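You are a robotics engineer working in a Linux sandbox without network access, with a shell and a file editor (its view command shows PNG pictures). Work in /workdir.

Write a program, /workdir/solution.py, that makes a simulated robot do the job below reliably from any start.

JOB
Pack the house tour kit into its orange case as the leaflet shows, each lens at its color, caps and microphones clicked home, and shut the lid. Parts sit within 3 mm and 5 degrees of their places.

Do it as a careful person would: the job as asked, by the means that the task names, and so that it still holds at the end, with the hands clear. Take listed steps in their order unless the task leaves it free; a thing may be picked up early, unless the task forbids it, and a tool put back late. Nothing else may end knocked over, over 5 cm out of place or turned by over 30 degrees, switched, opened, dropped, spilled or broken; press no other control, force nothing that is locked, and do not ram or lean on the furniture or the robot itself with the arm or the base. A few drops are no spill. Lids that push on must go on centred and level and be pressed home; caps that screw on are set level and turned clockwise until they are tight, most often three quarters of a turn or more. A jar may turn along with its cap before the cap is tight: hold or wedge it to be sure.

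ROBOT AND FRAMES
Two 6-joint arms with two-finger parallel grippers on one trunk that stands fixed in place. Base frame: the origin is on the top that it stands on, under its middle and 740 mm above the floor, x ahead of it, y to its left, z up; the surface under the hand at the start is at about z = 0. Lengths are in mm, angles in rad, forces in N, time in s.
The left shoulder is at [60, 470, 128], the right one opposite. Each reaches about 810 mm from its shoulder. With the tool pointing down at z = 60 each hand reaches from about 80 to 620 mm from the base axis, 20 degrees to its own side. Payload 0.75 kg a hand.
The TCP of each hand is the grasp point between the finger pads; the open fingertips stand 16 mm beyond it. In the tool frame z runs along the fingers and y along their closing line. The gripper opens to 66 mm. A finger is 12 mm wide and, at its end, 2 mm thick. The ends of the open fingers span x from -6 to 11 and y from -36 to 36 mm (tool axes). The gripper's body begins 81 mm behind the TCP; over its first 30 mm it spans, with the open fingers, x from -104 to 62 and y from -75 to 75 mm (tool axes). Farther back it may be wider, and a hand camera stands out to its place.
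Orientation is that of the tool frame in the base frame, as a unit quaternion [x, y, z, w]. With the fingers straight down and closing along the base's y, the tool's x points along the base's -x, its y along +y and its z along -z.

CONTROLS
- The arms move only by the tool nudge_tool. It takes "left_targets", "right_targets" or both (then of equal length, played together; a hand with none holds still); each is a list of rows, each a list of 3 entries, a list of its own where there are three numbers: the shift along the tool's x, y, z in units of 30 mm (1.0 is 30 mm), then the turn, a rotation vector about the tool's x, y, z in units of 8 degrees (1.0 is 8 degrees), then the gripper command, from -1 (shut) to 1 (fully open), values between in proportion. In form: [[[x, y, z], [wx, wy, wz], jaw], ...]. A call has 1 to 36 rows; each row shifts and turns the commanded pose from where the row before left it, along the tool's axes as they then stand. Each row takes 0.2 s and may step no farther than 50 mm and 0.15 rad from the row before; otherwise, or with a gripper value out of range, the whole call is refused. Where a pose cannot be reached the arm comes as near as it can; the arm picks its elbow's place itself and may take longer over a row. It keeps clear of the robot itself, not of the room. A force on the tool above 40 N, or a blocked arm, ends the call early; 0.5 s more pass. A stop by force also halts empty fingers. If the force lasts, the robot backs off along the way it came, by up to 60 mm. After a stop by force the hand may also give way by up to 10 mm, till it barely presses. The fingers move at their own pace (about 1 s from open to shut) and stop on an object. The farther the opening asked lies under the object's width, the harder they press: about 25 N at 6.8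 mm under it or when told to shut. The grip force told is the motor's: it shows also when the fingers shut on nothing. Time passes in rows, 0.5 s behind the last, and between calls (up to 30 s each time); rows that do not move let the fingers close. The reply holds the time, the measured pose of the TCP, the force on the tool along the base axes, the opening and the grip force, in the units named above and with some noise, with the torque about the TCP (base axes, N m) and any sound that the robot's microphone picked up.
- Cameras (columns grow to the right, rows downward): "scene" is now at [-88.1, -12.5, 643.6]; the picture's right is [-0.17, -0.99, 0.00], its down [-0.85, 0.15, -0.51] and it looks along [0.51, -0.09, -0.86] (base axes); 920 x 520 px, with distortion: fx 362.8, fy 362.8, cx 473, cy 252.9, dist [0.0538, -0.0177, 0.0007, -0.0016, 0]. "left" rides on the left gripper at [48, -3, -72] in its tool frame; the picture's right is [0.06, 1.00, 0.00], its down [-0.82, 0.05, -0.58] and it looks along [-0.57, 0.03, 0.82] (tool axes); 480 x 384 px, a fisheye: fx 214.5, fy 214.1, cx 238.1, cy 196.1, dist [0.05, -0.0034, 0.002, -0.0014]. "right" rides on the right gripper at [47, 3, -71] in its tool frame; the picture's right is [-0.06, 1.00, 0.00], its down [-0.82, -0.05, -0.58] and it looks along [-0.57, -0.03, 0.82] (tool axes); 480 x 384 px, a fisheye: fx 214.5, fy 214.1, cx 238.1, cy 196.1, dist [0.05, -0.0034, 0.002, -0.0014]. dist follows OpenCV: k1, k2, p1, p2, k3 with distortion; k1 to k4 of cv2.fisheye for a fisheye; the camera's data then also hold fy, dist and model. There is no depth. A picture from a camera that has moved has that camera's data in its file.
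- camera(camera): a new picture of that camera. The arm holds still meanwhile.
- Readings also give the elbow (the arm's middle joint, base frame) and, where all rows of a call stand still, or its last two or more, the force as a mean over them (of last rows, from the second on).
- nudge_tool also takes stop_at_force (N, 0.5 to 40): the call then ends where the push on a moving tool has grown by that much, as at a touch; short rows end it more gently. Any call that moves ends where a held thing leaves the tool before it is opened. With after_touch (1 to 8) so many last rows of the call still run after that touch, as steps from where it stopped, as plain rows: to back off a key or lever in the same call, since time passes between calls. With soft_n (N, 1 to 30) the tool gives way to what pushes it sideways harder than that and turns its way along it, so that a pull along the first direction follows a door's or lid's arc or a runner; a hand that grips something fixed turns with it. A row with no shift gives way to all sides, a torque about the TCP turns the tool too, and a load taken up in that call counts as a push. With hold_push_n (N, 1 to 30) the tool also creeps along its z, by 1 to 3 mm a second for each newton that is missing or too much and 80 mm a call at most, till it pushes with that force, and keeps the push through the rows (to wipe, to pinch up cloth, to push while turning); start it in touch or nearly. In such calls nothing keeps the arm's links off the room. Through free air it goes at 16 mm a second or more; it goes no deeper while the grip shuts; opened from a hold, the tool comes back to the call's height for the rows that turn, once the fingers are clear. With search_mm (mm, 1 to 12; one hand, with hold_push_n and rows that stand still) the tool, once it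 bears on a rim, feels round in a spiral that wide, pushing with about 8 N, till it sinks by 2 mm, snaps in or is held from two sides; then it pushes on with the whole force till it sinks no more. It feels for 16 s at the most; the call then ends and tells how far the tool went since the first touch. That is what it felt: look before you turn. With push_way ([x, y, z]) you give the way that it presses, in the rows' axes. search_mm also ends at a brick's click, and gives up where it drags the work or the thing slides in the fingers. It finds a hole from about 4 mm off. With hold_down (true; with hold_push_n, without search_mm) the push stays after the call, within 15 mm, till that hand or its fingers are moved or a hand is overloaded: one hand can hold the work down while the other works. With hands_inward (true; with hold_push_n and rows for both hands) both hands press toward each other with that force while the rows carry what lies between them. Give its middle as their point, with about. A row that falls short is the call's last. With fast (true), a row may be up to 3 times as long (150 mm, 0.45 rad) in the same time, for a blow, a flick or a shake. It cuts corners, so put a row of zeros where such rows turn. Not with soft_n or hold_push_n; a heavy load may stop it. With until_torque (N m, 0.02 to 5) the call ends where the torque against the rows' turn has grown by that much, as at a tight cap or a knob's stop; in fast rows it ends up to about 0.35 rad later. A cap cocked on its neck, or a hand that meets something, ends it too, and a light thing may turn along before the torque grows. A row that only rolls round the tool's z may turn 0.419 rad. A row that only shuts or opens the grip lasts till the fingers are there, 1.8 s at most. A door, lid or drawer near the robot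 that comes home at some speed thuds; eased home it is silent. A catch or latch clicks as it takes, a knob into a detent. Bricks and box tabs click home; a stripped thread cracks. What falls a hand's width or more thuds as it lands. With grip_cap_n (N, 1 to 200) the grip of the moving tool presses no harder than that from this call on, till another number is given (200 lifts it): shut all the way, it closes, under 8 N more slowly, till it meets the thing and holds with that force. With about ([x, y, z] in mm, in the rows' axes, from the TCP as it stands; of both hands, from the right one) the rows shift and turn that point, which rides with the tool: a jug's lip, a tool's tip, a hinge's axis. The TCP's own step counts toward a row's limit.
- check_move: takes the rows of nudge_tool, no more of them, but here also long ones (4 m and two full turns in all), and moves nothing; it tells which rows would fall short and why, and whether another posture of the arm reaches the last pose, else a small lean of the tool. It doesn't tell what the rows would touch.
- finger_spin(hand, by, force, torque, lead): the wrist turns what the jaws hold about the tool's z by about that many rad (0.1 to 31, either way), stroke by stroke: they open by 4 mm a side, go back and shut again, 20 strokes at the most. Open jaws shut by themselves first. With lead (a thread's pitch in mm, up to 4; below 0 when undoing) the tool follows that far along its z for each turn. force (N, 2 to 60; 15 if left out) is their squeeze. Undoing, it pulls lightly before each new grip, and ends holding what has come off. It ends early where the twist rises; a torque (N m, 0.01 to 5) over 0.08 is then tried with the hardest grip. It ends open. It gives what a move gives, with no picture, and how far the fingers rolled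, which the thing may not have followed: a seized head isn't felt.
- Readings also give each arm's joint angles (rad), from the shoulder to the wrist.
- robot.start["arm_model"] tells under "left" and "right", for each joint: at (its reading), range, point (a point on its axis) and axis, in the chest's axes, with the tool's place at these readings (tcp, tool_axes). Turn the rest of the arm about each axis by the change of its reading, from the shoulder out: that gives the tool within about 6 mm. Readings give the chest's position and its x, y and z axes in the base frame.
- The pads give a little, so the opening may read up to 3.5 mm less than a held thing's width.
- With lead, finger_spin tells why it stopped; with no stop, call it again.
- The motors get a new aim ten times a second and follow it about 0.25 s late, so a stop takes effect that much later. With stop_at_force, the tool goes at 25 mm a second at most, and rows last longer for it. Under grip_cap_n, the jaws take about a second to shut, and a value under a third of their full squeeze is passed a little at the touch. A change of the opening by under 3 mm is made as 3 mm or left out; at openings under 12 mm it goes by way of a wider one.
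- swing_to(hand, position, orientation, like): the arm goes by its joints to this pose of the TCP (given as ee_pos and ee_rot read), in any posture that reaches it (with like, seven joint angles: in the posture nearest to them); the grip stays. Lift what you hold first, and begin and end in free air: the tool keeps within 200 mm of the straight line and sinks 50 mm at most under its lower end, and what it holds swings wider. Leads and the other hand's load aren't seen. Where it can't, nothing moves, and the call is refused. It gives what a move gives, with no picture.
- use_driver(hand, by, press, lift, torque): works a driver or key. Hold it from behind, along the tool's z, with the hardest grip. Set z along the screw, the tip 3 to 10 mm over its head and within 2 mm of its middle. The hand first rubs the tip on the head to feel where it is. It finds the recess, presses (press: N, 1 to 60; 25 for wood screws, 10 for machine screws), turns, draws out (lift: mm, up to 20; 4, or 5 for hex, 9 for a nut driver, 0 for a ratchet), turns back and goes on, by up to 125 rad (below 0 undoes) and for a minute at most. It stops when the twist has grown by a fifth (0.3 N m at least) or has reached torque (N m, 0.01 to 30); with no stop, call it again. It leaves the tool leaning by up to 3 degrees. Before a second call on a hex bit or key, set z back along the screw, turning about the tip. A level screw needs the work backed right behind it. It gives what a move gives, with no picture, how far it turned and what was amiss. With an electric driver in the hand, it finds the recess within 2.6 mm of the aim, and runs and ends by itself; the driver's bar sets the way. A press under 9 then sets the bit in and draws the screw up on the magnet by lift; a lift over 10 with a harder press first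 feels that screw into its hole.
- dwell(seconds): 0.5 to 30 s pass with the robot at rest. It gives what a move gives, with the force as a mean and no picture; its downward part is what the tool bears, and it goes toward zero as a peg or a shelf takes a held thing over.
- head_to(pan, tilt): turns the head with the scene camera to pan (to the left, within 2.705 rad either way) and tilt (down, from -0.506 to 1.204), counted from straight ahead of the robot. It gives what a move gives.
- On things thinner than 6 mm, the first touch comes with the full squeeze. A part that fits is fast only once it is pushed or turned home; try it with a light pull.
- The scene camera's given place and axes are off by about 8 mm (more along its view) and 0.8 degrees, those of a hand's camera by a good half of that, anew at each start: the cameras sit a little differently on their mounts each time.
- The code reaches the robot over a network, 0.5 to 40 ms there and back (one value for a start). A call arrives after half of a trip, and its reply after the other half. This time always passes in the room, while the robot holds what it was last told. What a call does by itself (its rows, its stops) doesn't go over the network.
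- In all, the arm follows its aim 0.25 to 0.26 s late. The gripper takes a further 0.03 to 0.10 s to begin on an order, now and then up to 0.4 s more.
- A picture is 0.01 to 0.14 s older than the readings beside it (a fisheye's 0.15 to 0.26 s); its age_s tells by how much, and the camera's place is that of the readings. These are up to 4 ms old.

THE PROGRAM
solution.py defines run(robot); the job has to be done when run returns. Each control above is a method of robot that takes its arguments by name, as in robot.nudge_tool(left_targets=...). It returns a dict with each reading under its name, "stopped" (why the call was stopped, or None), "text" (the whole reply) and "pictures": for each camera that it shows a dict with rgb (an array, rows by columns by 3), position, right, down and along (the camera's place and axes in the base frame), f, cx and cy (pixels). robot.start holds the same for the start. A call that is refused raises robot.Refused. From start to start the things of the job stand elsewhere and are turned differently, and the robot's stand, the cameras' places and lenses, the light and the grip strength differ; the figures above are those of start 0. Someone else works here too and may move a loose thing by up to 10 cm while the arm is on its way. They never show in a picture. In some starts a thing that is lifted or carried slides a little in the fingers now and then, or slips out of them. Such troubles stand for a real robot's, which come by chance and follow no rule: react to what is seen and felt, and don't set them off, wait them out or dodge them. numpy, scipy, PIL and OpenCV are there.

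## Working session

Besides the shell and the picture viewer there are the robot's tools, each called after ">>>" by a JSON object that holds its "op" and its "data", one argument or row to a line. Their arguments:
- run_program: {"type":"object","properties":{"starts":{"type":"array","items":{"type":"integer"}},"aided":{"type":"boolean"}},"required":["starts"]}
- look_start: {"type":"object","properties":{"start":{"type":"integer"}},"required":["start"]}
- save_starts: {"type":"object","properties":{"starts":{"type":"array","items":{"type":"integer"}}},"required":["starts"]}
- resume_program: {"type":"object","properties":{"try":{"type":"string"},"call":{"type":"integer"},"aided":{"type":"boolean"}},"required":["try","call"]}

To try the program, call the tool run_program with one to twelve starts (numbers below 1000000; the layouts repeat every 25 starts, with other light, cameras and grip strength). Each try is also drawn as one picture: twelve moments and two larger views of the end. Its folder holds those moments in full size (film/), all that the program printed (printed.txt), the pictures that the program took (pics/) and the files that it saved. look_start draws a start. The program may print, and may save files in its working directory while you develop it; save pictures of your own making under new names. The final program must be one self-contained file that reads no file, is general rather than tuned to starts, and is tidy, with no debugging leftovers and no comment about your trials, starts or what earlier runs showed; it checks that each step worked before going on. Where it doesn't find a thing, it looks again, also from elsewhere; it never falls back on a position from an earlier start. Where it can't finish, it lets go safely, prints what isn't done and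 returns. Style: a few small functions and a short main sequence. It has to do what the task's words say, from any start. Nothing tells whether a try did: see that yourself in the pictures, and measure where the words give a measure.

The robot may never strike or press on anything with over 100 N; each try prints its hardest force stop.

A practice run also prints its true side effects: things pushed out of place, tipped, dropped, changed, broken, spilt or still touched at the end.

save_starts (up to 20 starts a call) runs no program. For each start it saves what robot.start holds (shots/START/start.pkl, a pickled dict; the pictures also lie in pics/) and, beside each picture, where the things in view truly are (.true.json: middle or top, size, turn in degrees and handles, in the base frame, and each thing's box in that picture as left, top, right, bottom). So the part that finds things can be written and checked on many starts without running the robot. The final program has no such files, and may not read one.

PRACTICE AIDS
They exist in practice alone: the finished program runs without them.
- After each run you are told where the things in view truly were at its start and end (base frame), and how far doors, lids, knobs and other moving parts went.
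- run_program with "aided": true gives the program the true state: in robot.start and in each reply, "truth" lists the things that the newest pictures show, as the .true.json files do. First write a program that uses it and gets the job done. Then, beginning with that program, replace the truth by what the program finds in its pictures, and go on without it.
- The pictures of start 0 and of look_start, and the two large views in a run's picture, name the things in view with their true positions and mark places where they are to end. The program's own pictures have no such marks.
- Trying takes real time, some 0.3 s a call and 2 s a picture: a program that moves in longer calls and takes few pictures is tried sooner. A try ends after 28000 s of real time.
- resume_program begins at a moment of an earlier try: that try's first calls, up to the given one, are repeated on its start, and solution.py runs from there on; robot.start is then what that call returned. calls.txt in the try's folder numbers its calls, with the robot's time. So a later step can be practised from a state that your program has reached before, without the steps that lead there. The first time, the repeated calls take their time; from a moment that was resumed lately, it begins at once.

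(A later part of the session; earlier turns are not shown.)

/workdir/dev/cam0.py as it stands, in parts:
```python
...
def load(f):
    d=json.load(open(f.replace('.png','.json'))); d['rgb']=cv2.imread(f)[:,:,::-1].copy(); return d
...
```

View /workdir/v/a.png

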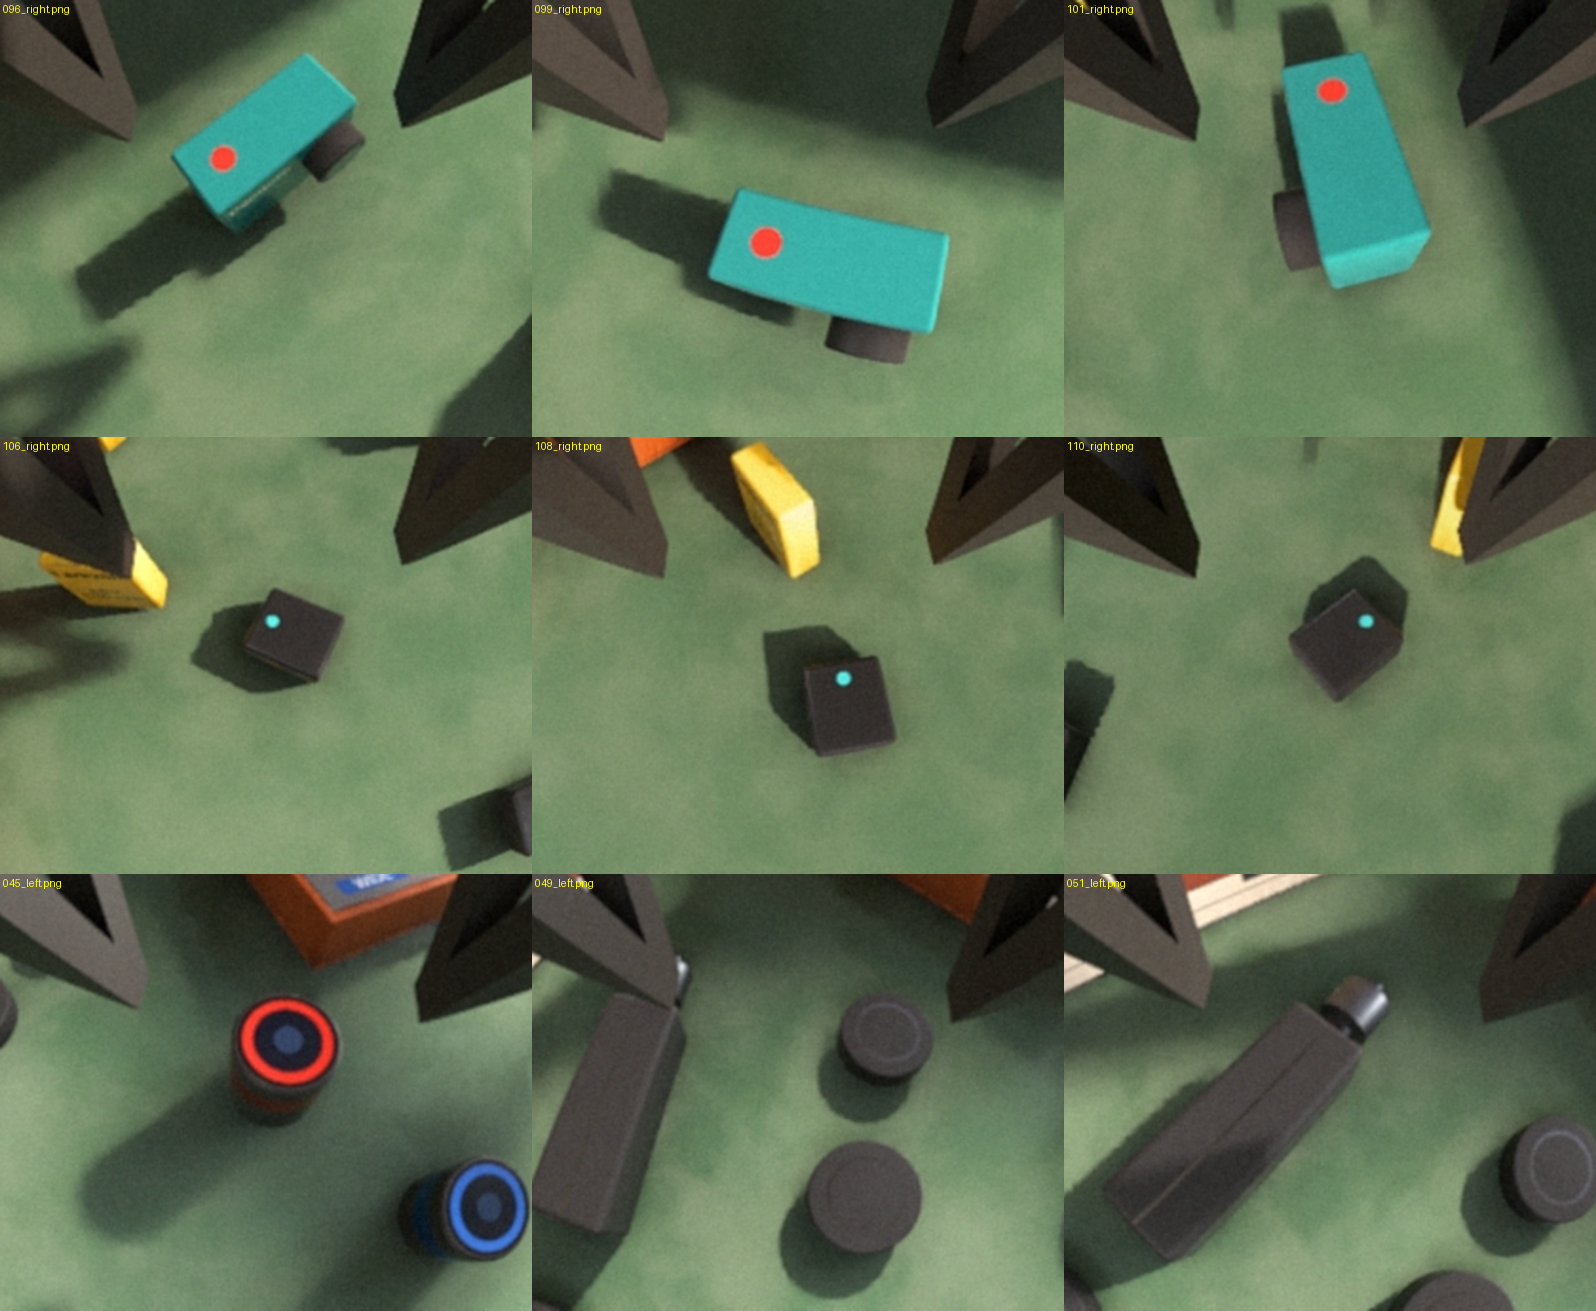

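View /workdir/v/b.png

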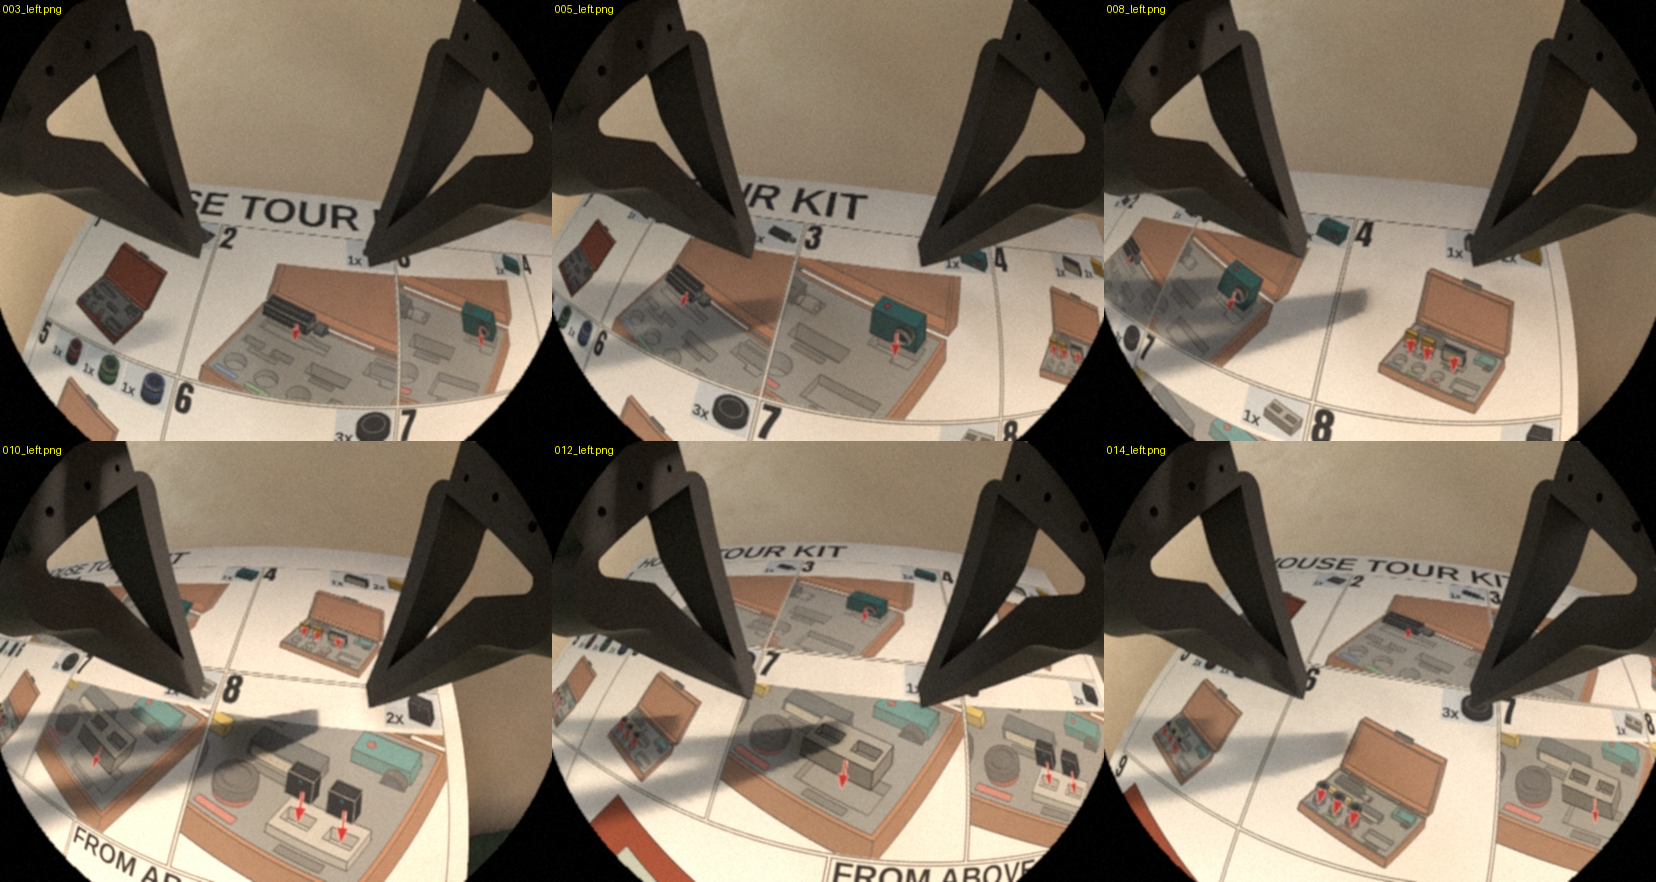

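```bash
cd /workdir
cat > /tmp/s.py <<'E'
import pickle,json,numpy as np,glob
np.set_printoptions(precision=2,suppress=True,linewidth=200)
P=[];Q=[];H=[]
allp={}
for s in range(65):
    d=pickle.load(open(f'/workdir/shots/{s}/start.pkl','rb'))
    P.append(d['left_ee_pos']+d['right_ee_pos']); Q.append(d['left_joint angles']+d['right_joint angles']); c=d['pictures']['scene']; H.append(list(d['head pan, tilt'])+list(c['position'])+[c['f']])
    if s==0: print({k:v for k,v in d.items() if k not in('pictures','text','arm_model')}); print({k:v for k,v in d['pictures']['left'].items() if k!='rgb'})
    for f in glob.glob(f'/workdir/shots/{s}/pics/*.true.json'):
        for t in json.load(open(f))['things']: allp.setdefault(s%25,{})[(t['name'],tuple(t['centre']))]=t
for A in (P,Q,H): A=np.array(A); print(A.min(0),'\n',A.max(0))
pickle.dump(allp,open('/workdir/dev/layouts.pkl','wb'))
print([len(v) for v in allp.values()])
for s in (0,25,50):
    print([(t['name'][:6],t['centre'][:2],t.get('yaw')) for t in json.load(open(f'/workdir/shots/{s}/pics/000_scene.true.json'))['things']][:5])
X=np.array([k[1][:2] for v in allp.values() for k in v if 'case' not in k[0] and 'leaf' not in k[0]]); print(X.min(0),X.max(0))
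import cv2
im=np.full((900,1400,3),255,np.uint8)
for x,y in X: cv2.circle(im,(int(700-y),int(750-x)),4,(0,0,0),-1)
for y,r,x in ((0,45,0),(470,100,60),(-470,100,60)): cv2.circle(im,(700-y,750-x),r,(0,0,255),1)
cv2.imwrite('/workdir/v/a.png',cv2.resize(im,None,fx=.6,fy=.6,interpolation=cv2.INTER_AREA))
E
python3 /tmp/s.py
```

```text
{'stopped': None, 't': 0.0, 'left_ee_pos': [290.8, 201.5, 272.5], 'left_ee_rot': [0.001, 1.0, 0.004, -0.003], 'left_wrist_force': [0.1, -0.1, -0.2], 'left_moment': [0.01, 0.02, 0.0], 'left_grip_width': 65.9, 'left_grip_force': 0.0, 'left_joint angles': [0.862, 0.0, 0.0, 1.422, 0.0, 1.731, 0.859], 'left_elbow': [98.8, 425.3, 427.9], 'right_ee_pos': [279.0, -71.2, 270.0], 'right_ee_rot': [-0.003, 1.0, -0.007, -0.004], 'right_wrist_force': [0.3, -0.3, 0.1], 'right_moment': [0.0, 0.01, -0.02], 'right_grip_width': 65.9, 'right_grip_force': 0.1, 'right_joint angles': [1.068, 0.4, 0.0, 0.873, 0.0, 1.887, 1.061], 'right_elbow': [143.1, -320.1, 381.2], 'chest position': [0.0, 0.0, 127.8], 'chest axes': [[1.0, 0.0, 0.0], [0.0, 1.0, 0.0], [0.0, 0.0, 1.0]], 'head pan, tilt': [-0.173, 1.031]}
{'position': array([243.3, 198.8, 344.1]), 'right': array([-0.06,  1.  ,  0.01]), 'down': array([0.82, 0.04, 0.57]), 'along': array([ 0.57,  0.04, -0.82]), 'f': 214.5, 'cx': 238.1, 'cy': 196.1, 'fy': 214.1, 'dist': array([ 0.05, -0.  ,  0.  , -0.  ]), 'model': 'fisheye', 'age_s': 0.192}
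[ 269.3  162.   221.8  261.4 -585.8  203. ] 
 [436.7 460.4 343.1 403.8   4.5 282.5]
[ 0.03 -0.37  0.    1.25 -0.    1.58  0.03 -0.33 -0.07  0.    0.26 -0.    1.49 -0.32] 
 [0.88 0.15 0.   1.82 0.   1.96 0.88 1.12 0.84 0.   1.73 0.   2.05 1.12]
[  -0.31    0.87 -102.5   -21.7   632.4   315.4 ] 
 [  0.26   1.2  -76.8   18.4  656.3  438.1 ]
[16, 16, 17, 16, 17, 16, 16, 17, 16, 17, 16, 17, 16, 16, 16, 16, 16, 16, 17, 17, 15, 16, 16, 16, 16]
[('orange', [257.0, -64.0], -89.0), ('blue l', [77.0, 221.0], -167.0), ('green ', [131.0, 344.0], 86.0), ('red le', [224.0, 192.0], -6.0), ('microp', [244.0, -308.0], 169.0)]
[('orange', [257.0, -64.0], -89.0), ('blue l', [77.0, 221.0], -167.0), ('green ', [131.0, 344.0], 86.0), ('red le', [224.0, 192.0], -6.0), ('microp', [244.0, -308.0], 169.0)]
[('orange', [257.0, -64.0], -89.0), ('blue l', [77.0, 221.0], -167.0), ('green ', [131.0, 344.0], 86.0), ('red le', [224.0, 192.0], -6.0), ('microp', [244.0, -308.0], 169.0)]
[ -36. -550.] [565. 477.]
```

View /workdir/v/a.png

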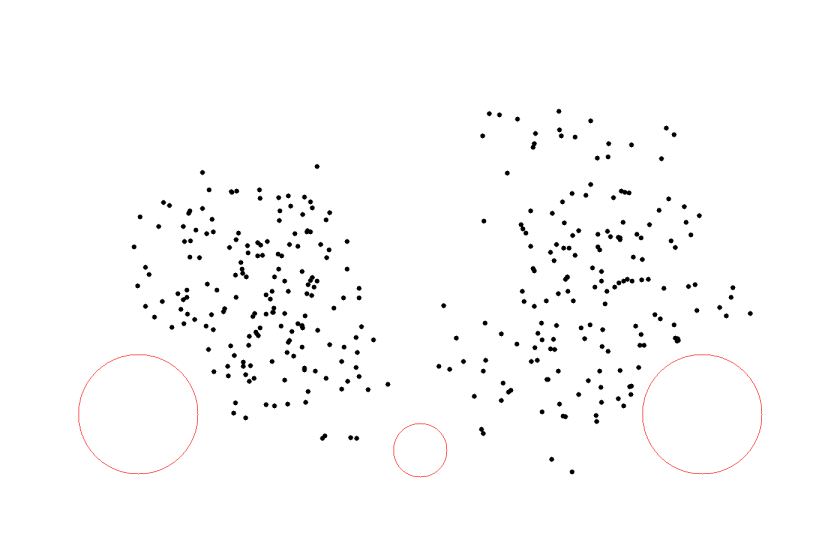

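```bash
mkdir -p /workdir/src && cd /workdir && df -h . | tail -1 && cat > src/10_geometry.py <<'E'
"""Pack the house tour kit into its case as the leaflet shows, and shut the lid.

Lengths are in mm, angles in rad; a pose is a 4 x 4 matrix, in the base frame unless its name or
its comment says otherwise. The main sequence is at the end of the file.
"""
import itertools

import cv2
import numpy as np
from scipy.spatial.transform import Rotation

X, Y, Z = 0, 1, 2
DEG = np.pi / 180


class Setback(Exception):
    """A step did not work out; it may be tried again."""


# ---------------------------------------------------------------- poses and fitting

def turn(axis, angle):
    """The pose (or stack of poses) that turns by angle about a coordinate axis."""
    pose = np.broadcast_to(np.eye(4), np.shape(angle) + (4, 4)).copy()
    i, j = (axis + 1) % 3, (axis + 2) % 3
    pose[..., i, i] = pose[..., j, j] = np.cos(angle)
    pose[..., j, i] = np.sin(angle)
    pose[..., i, j] = -pose[..., j, i]
    return pose


def shift(x=0.0, y=0.0, z=0.0):
    """The pose (or stack of poses) that shifts by x, y, z."""
    pose = np.broadcast_to(np.eye(4), np.broadcast(x, y, z).shape + (4, 4)).copy()
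    pose[..., X, 3], pose[..., Y, 3], pose[..., Z, 3] = x, y, z
    return pose


def twist(six):
    """The pose (or stack of poses) of a shift and a rotation vector."""
    six = np.asarray(six, float)
    pose = shift(six[..., 0], six[..., 1], six[..., 2])
    pose[..., :3, :3] = Rotation.from_rotvec(six[..., 3:]).as_matrix()
    return pose


def untwist(pose):
    return np.concatenate([pose[..., :3, 3], Rotation.from_matrix(pose[..., :3, :3]).as_rotvec()], -1)


def inverse(pose):
    return np.linalg.inv(pose)


def rotate(pose, vectors):
    return vectors @ np.swapaxes(pose[..., :3, :3], -1, -2)


def apply(pose, points):
    return rotate(pose, points) + pose[..., None, :3, 3]


def origin(pose):
    return pose[..., :3, 3]


def length(vectors):
    return np.linalg.norm(vectors, axis=-1)


def unit(vectors):
    return vectors / (length(vectors)[..., None] + 1e-9)


def dot(a, b):
    return (a * b).sum(-1)


def grid(*axes):
    """All combinations of the values of the axes, one in each row."""
    return np.stack(np.meshgrid(*axes, indexing="ij"), -1).reshape(-1, len(axes)).astype(float)


def solve(misfit, spread, guess=None, outlier=2.0, rounds=4):
    """Robust least squares for values that are expected within spread of zero."""
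    spread = np.asarray(spread, float)
    scaled = np.zeros(len(spread)) if guess is None else guess / np.maximum(spread, 1e-9)
    steps = np.eye(len(spread))
    for _ in range(rounds):
        now = misfit(scaled * spread)
        slope = np.stack([(misfit((scaled + 1e-3 * step) * spread) - now) / 1e-3 for step in steps], 1)
        weighted = slope.T / (1 + (now / outlier) ** 2)
        scaled = scaled - np.linalg.solve(weighted @ slope + steps, weighted @ now + scaled)
    return scaled * spread
E
cat > src/20_shapes.py <<'E'
# ---------------------------------------------------------------- shapes

def rectangle(width, depth, x=0.0, y=0.0):
    return np.array([(-1, -1), (1, -1), (1, 1), (-1, 1)]) * (width / 2, depth / 2) + (x, y)


def circle(diameter, x=0.0, y=0.0):
    angles = np.arange(40) * 9 * DEG
    return np.c_[np.cos(angles), np.sin(angles)] * diameter / 2 + (x, y)


def at_height(outline, z):
    return np.c_[outline, np.full(len(outline), z)]


def edge_samples(start, end, one_side, other_side, fillet=0.0, spacing=2.5):
    """Points along an edge; each with the edge's direction, its faces' normals and its fillet."""
    count = max(1, int(length(end - start) / spacing))
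    points = start + np.outer((np.arange(count) + 0.7) / (count + 0.4), end - start)
    rest = np.r_[unit(end - start), one_side, other_side, fillet]
    return np.c_[points, np.tile(rest, (count, 1))]


class Prism:
    """A convex outline, drawn out from z = low to z = high of a frame, with rounded edges."""

    def __init__(self, outline, low, high, colour, fillet=0.0, frame=np.eye(4)):
        self.colour = colour
        along = unit(np.roll(outline, -1, 0) - outline)
        out = np.c_[along[:, Y], -along[:, X]]
        before = np.roll(out, 1, 0)
        core = outline - fillet * (out + before) / (1 + dot(out, before))[:, None]
        self.corners = apply(frame, np.vstack([at_height(outline, low), at_height(outline, high)]))
        self.normals = rotate(frame, np.vstack([at_height(out, 0), (0, 0, -1), (0, 0, 1)]))
        self.reach = (self.corners @ self.normals.T).max(0)
        foot, top = (apply(frame, at_height(core, z)) for z in (low + fillet, high - fillet))
        sides, down, up = self.normals[:-2], self.normals[-2], self.normals[-1]
        edges = []
        for i in range(len(outline)):
            edges.append(edge_samples(top[i - 1], top[i], sides[i - 1], up, fillet))
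            if high > low:
                edges.append(edge_samples(foot[i - 1], foot[i], sides[i - 1], down, fillet))
                edges.append(edge_samples(foot[i], top[i], sides[i - 1], sides[i], fillet))
        self.edges = np.vstack(edges)
        self.flat = high == low

    def hides(self, points, eye, margin):
        """Whether the prism, grown by margin, stands between the eye and each of the points."""
        outside = points @ self.normals.T - self.reach - margin
        rate = (eye - points) @ self.normals.T + 1e-9
        crossing = -outside / rate
        enter = np.where(rate < 0, crossing, 0).max(1)
        return enter < np.where(rate > 0, crossing, 1).min(1)


def mark(outline, z, colour, frame=np.eye(4)):
    """A flat patch on a face that looks along the frame's z."""
    patch = Prism(outline, z, z, colour, frame=frame)
    patch.edges[:, 6:9] = patch.edges[:, 9:12]
    return patch


class Shape:
    """Prisms and the flat marks on them."""

    def __init__(self, *prisms):
        self.prisms = prisms
        self.solids = [prism for prism in prisms if not prism.flat]
        self.edges = np.vstack([prism.edges for prism in prisms])
        corners = np.vstack([prism.corners for prism in prisms])
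        self.low, self.high = corners.min(0), corners.max(0)

    def hides(self, points, eye, margin):
        hidden = np.zeros(len(points), bool)
        for solid in self.solids:
            hidden |= solid.hides(points, eye, margin)
        return hidden

    def outline(self, eye):
        """Points on the edges that show from the eye, and the edges' directions there."""
        core, along, one, other, fillet = np.split(self.edges, [3, 6, 9, 12], 1)
        sight = unit(eye - core)
        facing = np.c_[dot(one, sight), dot(other, sight)]
        contour = (facing.min(1) < 0) & (facing.max(1) > 0)
        crease = (facing.min(1) > 0.15) & (abs(dot(one, other) - 0.25) < 0.5)
        marked = (facing.min(1) > 0.25) & (dot(one, other) > 0.999)
        grazing = unit(np.cross(along, sight))
        grazing *= np.sign(dot(grazing, one + other))[:, None]
        points = core + fillet * np.where(contour[:, None], grazing, unit(one + other))
        shown = np.flatnonzero(contour | crease | marked)
        shown = shown[~self.hides(points[shown], eye, -0.6)]
        return points[shown], along[shown]


class Body:
    """A shape at a pose."""

    def __init__(self, name, shape, pose=None):
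        self.name, self.shape, self.pose = name, shape, pose

    def hides(self, points, eye, margin=1.5):
        local = apply(inverse(self.pose), np.vstack([points, eye]))
        return self.shape.hides(local[:-1], local[-1], margin)
E
cat > src/40_pictures.py <<'E'
# ---------------------------------------------------------------- pictures

class Picture:
    """A camera's picture with the camera's pose; blind marks the pixels that tell nothing."""

    def __init__(self, shot, pose=None):
        self.rgb = np.asarray(shot["rgb"], np.float32)
        self.focus = np.array([shot["f"], shot["fy"]])
        self.centre = np.array([shot["cx"], shot["cy"]])
        self.dist = np.asarray(shot["dist"], float)
        self.fisheye = shot["model"] == "fisheye"
        self.pose = pose
        if pose is None:
            self.pose = shift(*shot["position"])
            axes = np.c_[shot["right"], shot["down"], shot["along"]]
            self.pose[:3, :3] = Rotation.from_matrix(axes).as_matrix()
        self.smooth = cv2.GaussianBlur(self.rgb, (0, 0), 0.7)
        self.blind = np.zeros(self.rgb.shape[:2], np.uint8)
        self.blind[:3] = self.blind[-3:] = self.blind[:, :3] = self.blind[:, -3:] = 1
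        if self.fisheye:
            rows, columns = np.indices(self.blind.shape)
            self.blind[np.hypot(columns - columns.mean(), rows - rows.mean()) > 235] = 1

    @property
    def eye(self):
        return origin(self.pose)

    def project(self, points):
        x, y, z = np.moveaxis((points - self.eye) @ self.pose[:3, :3], -1, 0)
        k = self.dist
        if self.fisheye:
            radius = np.hypot(x, y) + 1e-9
            angle = np.arctan2(radius, z)
            scale = angle * np.polyval([k[3], k[2], k[1], k[0], 1], np.minimum(angle, 1.5) ** 2) / radius
            return np.stack([x * scale, y * scale], -1) * self.focus + self.centre
        x, y = x / np.maximum(z, 1), y / np.maximum(z, 1)
        square = np.minimum(x * x + y * y, 4)
        scale = np.polyval([k[4], k[1], k[0], 1], square) + 2 * (k[2] * y + k[3] * x)
        return np.stack([x * scale + k[3] * square, y * scale + k[2] * square], -1) * self.focus + self.centre

    def on_plane(self, pixels, height):
        """Where the pixels' lines of sight meet the level plane at that height."""
        undistort = cv2.fisheye.undistortPoints if self.fisheye else cv2.undistortPoints
        scaled = (np.reshape(pixels, (-1, 1, 2)) - self.centre) / self.focus
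        sight = rotate(self.pose, at_height(undistort(scaled, np.eye(3), self.dist)[:, 0], 1))
        return self.eye + sight * (height - self.eye[Z]) / np.minimum(sight[:, Z:], -1e-3)

    def lookup(self, image, pixels):
        column, row = np.moveaxis(np.rint(pixels).astype(int), -1, 0)
        return image[row.clip(0, image.shape[0] - 1), column.clip(0, image.shape[1] - 1)]

    def sees(self, points):
        return self.lookup(self.blind, self.project(points)) == 0

    def across(self, points, along):
        """The pixels of edge points and the picture's direction across the edge at each."""
        pixels = self.project(points)
        return pixels, unit(self.project(points + 0.2 * along) - pixels)[..., ::-1] * (1, -1)

    def contrast(self, points, along):
        """How plainly the picture shows edges at the points: a mean along the last axis."""
        soft = cv2.GaussianBlur(np.log(self.rgb + 10), (0, 0), 1.5)
        soft_x, soft_y = (cv2.Sobel(soft, -1, *way) * (1 - self.blind[..., None]) for way in ((1, 0), (0, 1)))
        pixels, normal = self.across(points, along)
        slope = self.lookup(soft_x, pixels) * normal[..., :1] + self.lookup(soft_y, pixels) * normal[..., 1:]
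        return np.sqrt(np.minimum(length(slope), 1.0)).mean(-1)

    def nearest_edges(self, points, along, reach):
        """The picture's edges within reach (pixels) of edge points: pixels, normals, strengths."""
        pixels, normal = self.across(points, along)
        offsets = np.arange(-reach - 1, reach + 1.01, 0.5)
        profile = 0
        for aside in (-1, 0, 1):
            line = (pixels + aside * normal[:, ::-1] * (1, -1))[:, None] + offsets[:, None] * normal[:, None]
            profile += cv2.remap(self.smooth, line.astype(np.float32), None, cv2.INTER_CUBIC) / 3
        slope = length(profile[:, 2:] - profile[:, :-2])
        before, here, after = slope[:, :-2], slope[:, 1:-1], slope[:, 2:]
        offsets = offsets[2:-2]
        merit = ((here >= before) & (here >= after)) * np.sqrt(here) * np.exp(-0.5 * (offsets / reach) ** 2)
        best = np.arange(len(pixels)), merit.argmax(1)
        between = (before - after)[best] / np.minimum((before - 2 * here + after)[best], -1e-6) / 4
        found = pixels + (offsets[best[1]] + between.clip(-0.25, 0.25))[:, None] * normal
        return found, normal, here[best] * (merit[best] > 0)


def visible_outline(picture, shape, pose, blockers):
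    """The edge points of a shape at a pose, and their directions, that the picture can show."""
    points, along = shape.outline(origin(inverse(pose) @ picture.pose))
    points, along = apply(pose, points), rotate(pose, along)
    shown = picture.sees(points)
    for blocker in blockers:
        shown[shown] = ~blocker.hides(points[shown], picture.eye)
    return points[shown], along[shown]


def search_edges(picture, shape, pose, pivot, twists, blockers=()):
    """Among the twists of the pose about pivot, the pose whose edges show best."""
    points, along = visible_outline(picture, shape, pose, blockers)
    if len(points) < 12:
        return pose
    every = slice(None, None, 1 + len(points) // 160)
    moves = pivot @ twist(twists) @ inverse(pivot)
    return moves[picture.contrast(apply(moves, points[every]), rotate(moves, along[every])).argmax()] @ pose


def fit_edges(picture, shape, expected, pivot, spread, blockers=(), guess=None, reaches=(6, 4, 3, 2, 2)):
    """Fit a shape's pose to the picture's edges; spread tells how far it may twist about pivot.

    Gives the pose and the share of its visible edges that the picture bears out.
    """
    back = inverse(pivot)
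    pose = expected if guess is None else guess
    six = untwist(back @ pose @ inverse(expected) @ pivot)
    for reach in reaches:
        points, along = visible_outline(picture, shape, pose, blockers)
        if len(points) < 12:
            return expected, 0.0
        found, normal, strength = picture.nearest_edges(points, along, reach)
        local = apply(back @ expected @ inverse(pose), points)
        weight = np.minimum(strength / 8, 1) * min(1, (60 / len(points)) ** 0.5)

        def gaps(six):
            return dot(picture.project(apply(pivot @ twist(six), local)) - found, normal)

        six = solve(lambda six: gaps(six) * weight * 6 / reach, spread, six, 1.5 * weight + 1e-6, 3)
        pose = pivot @ twist(six) @ back @ expected
    return pose, np.mean((abs(gaps(six)) < 0.8) & (strength > 3))
E
cat > src/50_arm.py <<'E'
# ---------------------------------------------------------------- the arms

JOINT_LOW = np.array([-0.85, -1.7, 0.12, -2.9, 0.35, -2.95])
JOINT_HIGH = np.array([1.29, 1.17, 3.02, 2.9, 2.12, 2.95])
PARKED = np.array([-0.1, -0.45, 1.75, 0.0, 1.8, 0.0])
FRICTION_LAG = np.array([0.004, 0.016, 0.016, 0.006, 0.006, 0.006])
OPEN = 66.0
PINCH = np.array([3.5, 0.0, 15.0])      # middle of the fingertips' line of contact, tool frame
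FINGER_EDGES = np.array([[(8.6, 0.5, 16.6), (-1.2, -0.1, 15.1)],        # y counts from the pad
                         [(-1.2, -0.1, 15.1), (-25.3, 6.73, -50.0)],
                         [(8.6, 0.5, 16.6), (18.03, 22.06, -32.0)]])
FINGER_HULL = np.array([(8.6, 0.5, 16.6), (-1.2, -0.1, 15.1), (-40, 11, -90), (-30, 80, -80),
                        (22, 31, -52), (22, 70, -60)])


def arm_frames(sign, joints):
    """Frames at the shoulder, the elbow and the TCP; sign is 1 for the right arm, else -1."""
    waist, shoulder, elbow, roll, pitch, spin = np.moveaxis(joints, -1, 0)
    upper = shift(60, -470 * sign, 127.8) @ turn(Z, sign * waist) @ turn(Y, shoulder)
    fore = upper @ shift(59.6, 0, 300) @ turn(Y, elbow)
    wrist = fore @ shift(z=300) @ turn(Z, sign * roll) @ turn(Y, pitch) @ turn(Z, sign * spin)
    return upper, fore, wrist @ shift(z=199.7)


def arm_joints(sign, tool):
    """The joint angles that put the TCP at a pose (or a stack of poses); NaN out of reach."""
    x, y, z = np.moveaxis(origin(tool) - 199.7 * tool[..., :3, Z] - (60, -470 * sign, 127.8), -1, 0)
    upper, kink, radius = np.hypot(59.6, 300), np.arctan2(59.6, 300), np.hypot(x, y)
    cosine = (radius ** 2 + z ** 2 - upper ** 2 - 300 ** 2) / (2 * upper * 300)
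    bend = np.arccos(np.where(abs(cosine) <= 1, cosine, np.nan))
    shoulder = np.arctan2(radius, z) - np.arctan2(300 * np.sin(bend), upper + 300 * np.cos(bend)) - kink
    waist, elbow = np.arctan2(y, x), bend + kink
    hand = turn(Y, -shoulder - elbow) @ turn(Z, -waist) @ tool
    return np.stack([sign * waist, shoulder, elbow, sign * np.arctan2(hand[..., Y, Z], hand[..., X, Z]),
                     np.arccos(hand[..., Z, Z].clip(-1, 1)),
                     sign * np.arctan2(hand[..., Z, Y], -hand[..., Z, X])], -1)


def finger_points(points, opening):
    """Points given for one finger, from its pad, on both fingers in the tool frame."""
    one = points + (0, opening / 2, 0)
    return np.stack([one, one * (1, -1, 1)])


class Arm:
    """One arm, moved by its joints. Its joint angles are the readings plus calibrated offsets."""

    def __init__(self, robot, side):
        self.robot, self.side, self.sign = robot, side, 1 if side == "right" else -1
        self.offsets = np.zeros(6)
        self.mount = (shift(47, 2.8 * self.sign, -71.3) @ turn(Z, 3.45 * DEG * self.sign)
                      @ turn(Y, -35 * DEG) @ turn(Z, 90 * DEG))
        self.read(robot.start)
        self.aim = self.readings.copy()                     # where the motors are told to go
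        self.lead = np.array([-FRICTION_LAG, FRICTION_LAG])  # aim minus reading, falling and rising
        self.way = np.zeros(6)                              # how each joint moved last
        self.jaw = OPEN
        self.heard = ""

    def read(self, reply):
        self.readings = np.delete(reply[self.side + "_joint angles"], 2)
        self.opening = reply[self.side + "_grip_width"]
        self.force = np.array(reply[self.side + "_wrist_force"])

    @property
    def joints(self):
        return self.readings + self.offsets

    @property
    def tool(self):
        return arm_frames(self.sign, self.joints)[2]

    def joints_for(self, tool):
        """Joint angles for a pose (or a stack of poses) of the TCP; NaN beyond the joints' range."""
        joints = arm_joints(self.sign, tool)
        within = ((joints - self.offsets > JOINT_LOW) & (joints - self.offsets < JOINT_HIGH)).all(-1)
        return np.where(within[..., None], joints, np.nan)

    def rows_to(self, aim, pace):
        """Rows for nudge_tool that take the aim straight through joint space, pace mm at a time."""
        for count in itertools.count(1):
            tools = arm_frames(self.sign, np.linspace(self.aim, aim, count + 1))[2]
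            steps = untwist(inverse(tools[:-1]) @ tools[1:])
            if length(steps[:, :3]).max() <= pace and length(steps[:, 3:]).max() < 0.145:
                break
        self.aim = aim
        jaw = 2 * self.jaw / OPEN - 1
        return [[(step[:3] / 30).tolist(), (step[3:] / (8 * DEG)).tolist(), jaw] for step in steps]

    def send(self, rows, **options):
        for first in range(0, len(rows), 36):
            reply = self.robot.nudge_tool(**{self.side + "_targets": rows[first:first + 36]}, **options)
            self.read(reply)
            self.heard += reply["text"]
            if reply["stopped"]:
                self.aim, self.way = self.readings.copy(), np.zeros(6)
                raise Setback(f"the {self.side} arm was stopped: {reply['stopped']}")

    def follow(self, path, pace=40.0, learn=True):
        """Go through the joint angles of the path, aiming ahead by what friction holds back."""
        start, way, rows = self.readings, self.way, []
        last = start
        for goal in np.asarray(path) - self.offsets:
            moving = abs(goal - last) > 4e-4
            way = np.where(moving, np.sign(goal - last), way)
            lead = np.where(moving, np.where(way > 0, self.lead[1], self.lead[0]), self.aim - last)
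            rows += self.rows_to(last + lead, pace) if (abs(last + lead - self.aim) > 0.008).any() else []
            rows += self.rows_to(goal + lead, pace)
            start, last = last, goal
        self.send(rows)
        if learn:
            self.learn_lead(way * moving, self.readings - start)
        self.way = way

    def learn_lead(self, way, went):
        """Correct the leads by how far each joint that was to move now trails its aim."""
        for joint in np.flatnonzero(way):
            rising = int(way[joint] > 0)
            change = self.aim[joint] - self.readings[joint] - self.lead[rising, joint]
            self.lead[rising, joint] += change
            if abs(went[joint]) > 0.05 or (way[joint] == self.way[joint] and abs(went[joint]) > 0.002):
                self.lead[1 - rising, joint] += change
        half = ((self.lead[1] - self.lead[0]) / 2).clip(0.3 * FRICTION_LAG, 2 * FRICTION_LAG)
        self.lead = self.lead.mean(0) + np.array([-half, half])

    def line(self, goal):
        """Joint angles along the straight way from where the TCP is to a pose."""
        six = untwist(inverse(self.tool) @ goal)
        count = 1 + int(length(six[:3]) / 12 + length(six[3:]) / 0.1)
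        path = arm_joints(self.sign, self.tool @ twist(np.linspace(six / count, six, count)))
        if np.isnan(path).any() or abs(np.diff(np.vstack([self.joints, path]), axis=0)).max() > 1:
            raise Setback(f"the {self.side} arm cannot go straight on")
        return path

    def slide(self, goal, pace=15.0, learn=True):
        self.follow(self.line(goal), pace, learn)

    def settle(self, goal, within=0.4):
        """Slide to a pose, and correct until the readings agree with it."""
        for _ in range(6):
            self.slide(goal)
            miss = untwist(inverse(goal) @ self.tool)
            if length(miss[:3]) < within and length(miss[3:]) < within * DEG:
                break

    def grip(self, opening, force=200):
        """Move the fingers; gives the opening at which they come to rest."""
        self.jaw = float(np.clip(opening, 0, OPEN))
        for _ in range(4):
            before = self.opening
            self.send(self.rows_to(self.aim, 1), grip_cap_n=force)
            if abs(self.opening - self.jaw) < 1.5 or abs(self.opening - before) < 0.4:
                break
        return self.opening

    def look(self):
        """A picture of the hand's camera, blind where the fingers are."""
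        shot = self.robot.camera(camera=self.side)["pictures"][self.side]
        picture = Picture(shot, self.tool @ self.mount)
        picture.fingers = np.zeros_like(picture.blind)
        for hull in finger_points(FINGER_HULL, self.opening):
            lines = np.linspace(hull[:, None], hull[None], 12).reshape(-1, 3)
            pixels = picture.project(apply(self.tool, lines)).astype(np.int32)
            cv2.fillConvexPoly(picture.fingers, cv2.convexHull(pixels), 1)
        picture.blind |= cv2.dilate(picture.fingers, np.ones((7, 7), np.uint8))
        return picture
E
python3 - <<'E'
import pickle,numpy as np,cv2,glob
src=''.join(open(f).read()+'\n\n' for f in sorted(glob.glob('/workdir/src/*.py'))); exec(src)
d=pickle.load(open('/workdir/shots/0/start.pkl','rb'))
print(d['pictures']['left']['right'].tolist(), d['pictures']['left']['dist'].tolist())
class R:
    start=d
    def camera(s,camera): return d
ims=[]
for side in ('left','right'):
    a=Arm(R(),side); p=a.look(); print(origin(a.tool),d[side+'_ee_pos'],untwist(inverse(Picture(d['pictures'][side]).pose)@p.pose).round(3),(arm_joints(a.sign,a.tool)-a.joints).round(6))
    ims.append(p.rgb*(1-.5*p.blind[...,None])+p.blind[...,None]*(60,0,0))
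    P=np.array([[300,100.,0]]); print(p.on_plane(p.project(P),0))
p=Picture(d['pictures']['scene']); P=np.array([[300,400.,0]]); print(p.on_plane(p.project(P),0))
print(origin(arm_frames(1,PARKED)[2]))
cv2.imwrite('/workdir/v/a.png',np.hstack(ims)[...,::-1])
E
```

```text
/dev/vda        252G  1.8G   80G   3% /
[-0.0562, 0.9984, 0.0093] [0.05, -0.0034, 0.002, -0.0014]
[290.43045373 201.25697427 272.58735327] [290.8, 201.5, 272.5] [-0.855  0.564  0.25   0.003  0.    -0.001] [ 0.  0. -0. -0.  0.  0.]
[[300. 100.   0.]]
[279.17753665 -71.45113811 269.26706868] [279.0, -71.2, 270.0] [-0.449 -0.047 -0.428  0.003  0.    -0.003] [ 0.  0. -0.  0.  0.  0.]
[[300. 100.   0.]]
[[300.        399.9999989   0.       ]]
[ 279.44627912 -492.01807046  304.58043562][ WARN:0@0.321] global loadsave.cpp:1063 imwrite_ Unsupported depth image for selected encoder is fallbacked to CV_8U.
```

View /workdir/v/a.png

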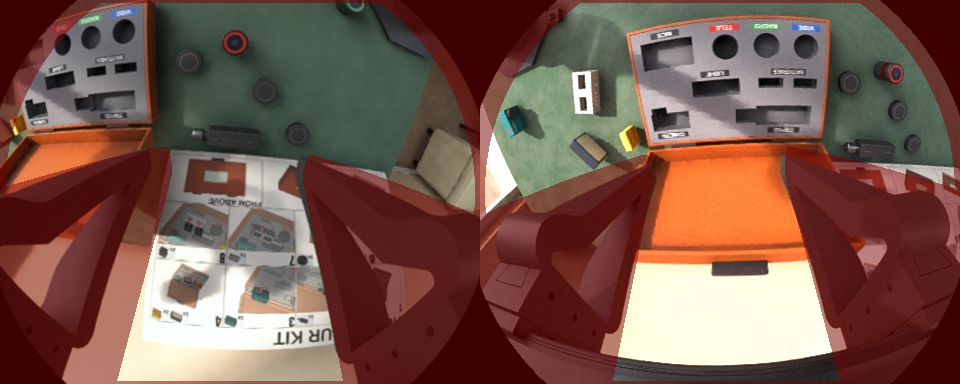

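```bash
cd /workdir && python3 - <<'E'
import pickle,numpy as np,cv2,glob
np.set_printoptions(precision=3,suppress=True,linewidth=200)
src=''.join(open(f).read()+'\n\n' for f in sorted(glob.glob('/workdir/src/*.py'))); exec(src)
L=pickle.load(open('/workdir/runs/006_start0/log.pkl','rb'))
for side,sg in (('left',-1),('right',1)):
    M=[l for l in L if l['kind']=='move' and l['side']==side]
    D=[];Q=[]
    for m in M:
        T=shift(*m['p']); T[:3,:3]=m['R']; F=arm_frames(sg,m['q'])[2]; D.append(np.r_[origin(T)-origin(F),untwist(inverse(F)@T)[3:]*1000]); Q.append((arm_joints(sg,T)-m['q'])*1000)
    print(side,len(D),np.mean(D,0),np.std(D,0),np.std(Q,0))
    P=[l for l in L if l['kind']=='pic' and l['side']==side and l['cam']==side]
    A=[];B=[]
    for m in P:
        T=shift(*m['p']); T[:3,:3]=m['R']; F=arm_frames(sg,m['q'])[2]; C=Picture(m['c']).pose
        A.append(untwist(inverse(T)@C)); B.append(untwist(inverse(F)@C))
    print(' cam vs ee',np.std(A,0)*[1,1,1,1e3,1e3,1e3],' cam vs fk',np.std(B,0)*[1,1,1,1e3,1e3,1e3])
E
```

```text
left 14 [-0.004  0.023  0.274  0.013 -1.105 -1.001] [0.305 0.224 0.325 0.848 1.065 1.035] [0.78  0.664 1.233 1.166 1.457 0.993]
 cam vs ee [0.483 0.563 0.231 1.289 0.875 0.705]  cam vs fk [0.452 0.62  0.359 0.771 1.223 1.013]
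right 101 [ 0.21  -0.074  0.194  0.048 -0.939  1.029] [0.304 0.27  0.331 1.433 1.234 1.002] [0.665 0.997 1.311 1.235 1.417 1.252]
 cam vs ee [0.226 0.353 0.147 0.976 1.249 0.697]  cam vs fk [0.314 0.398 0.34  1.525 0.631 0.865]
```

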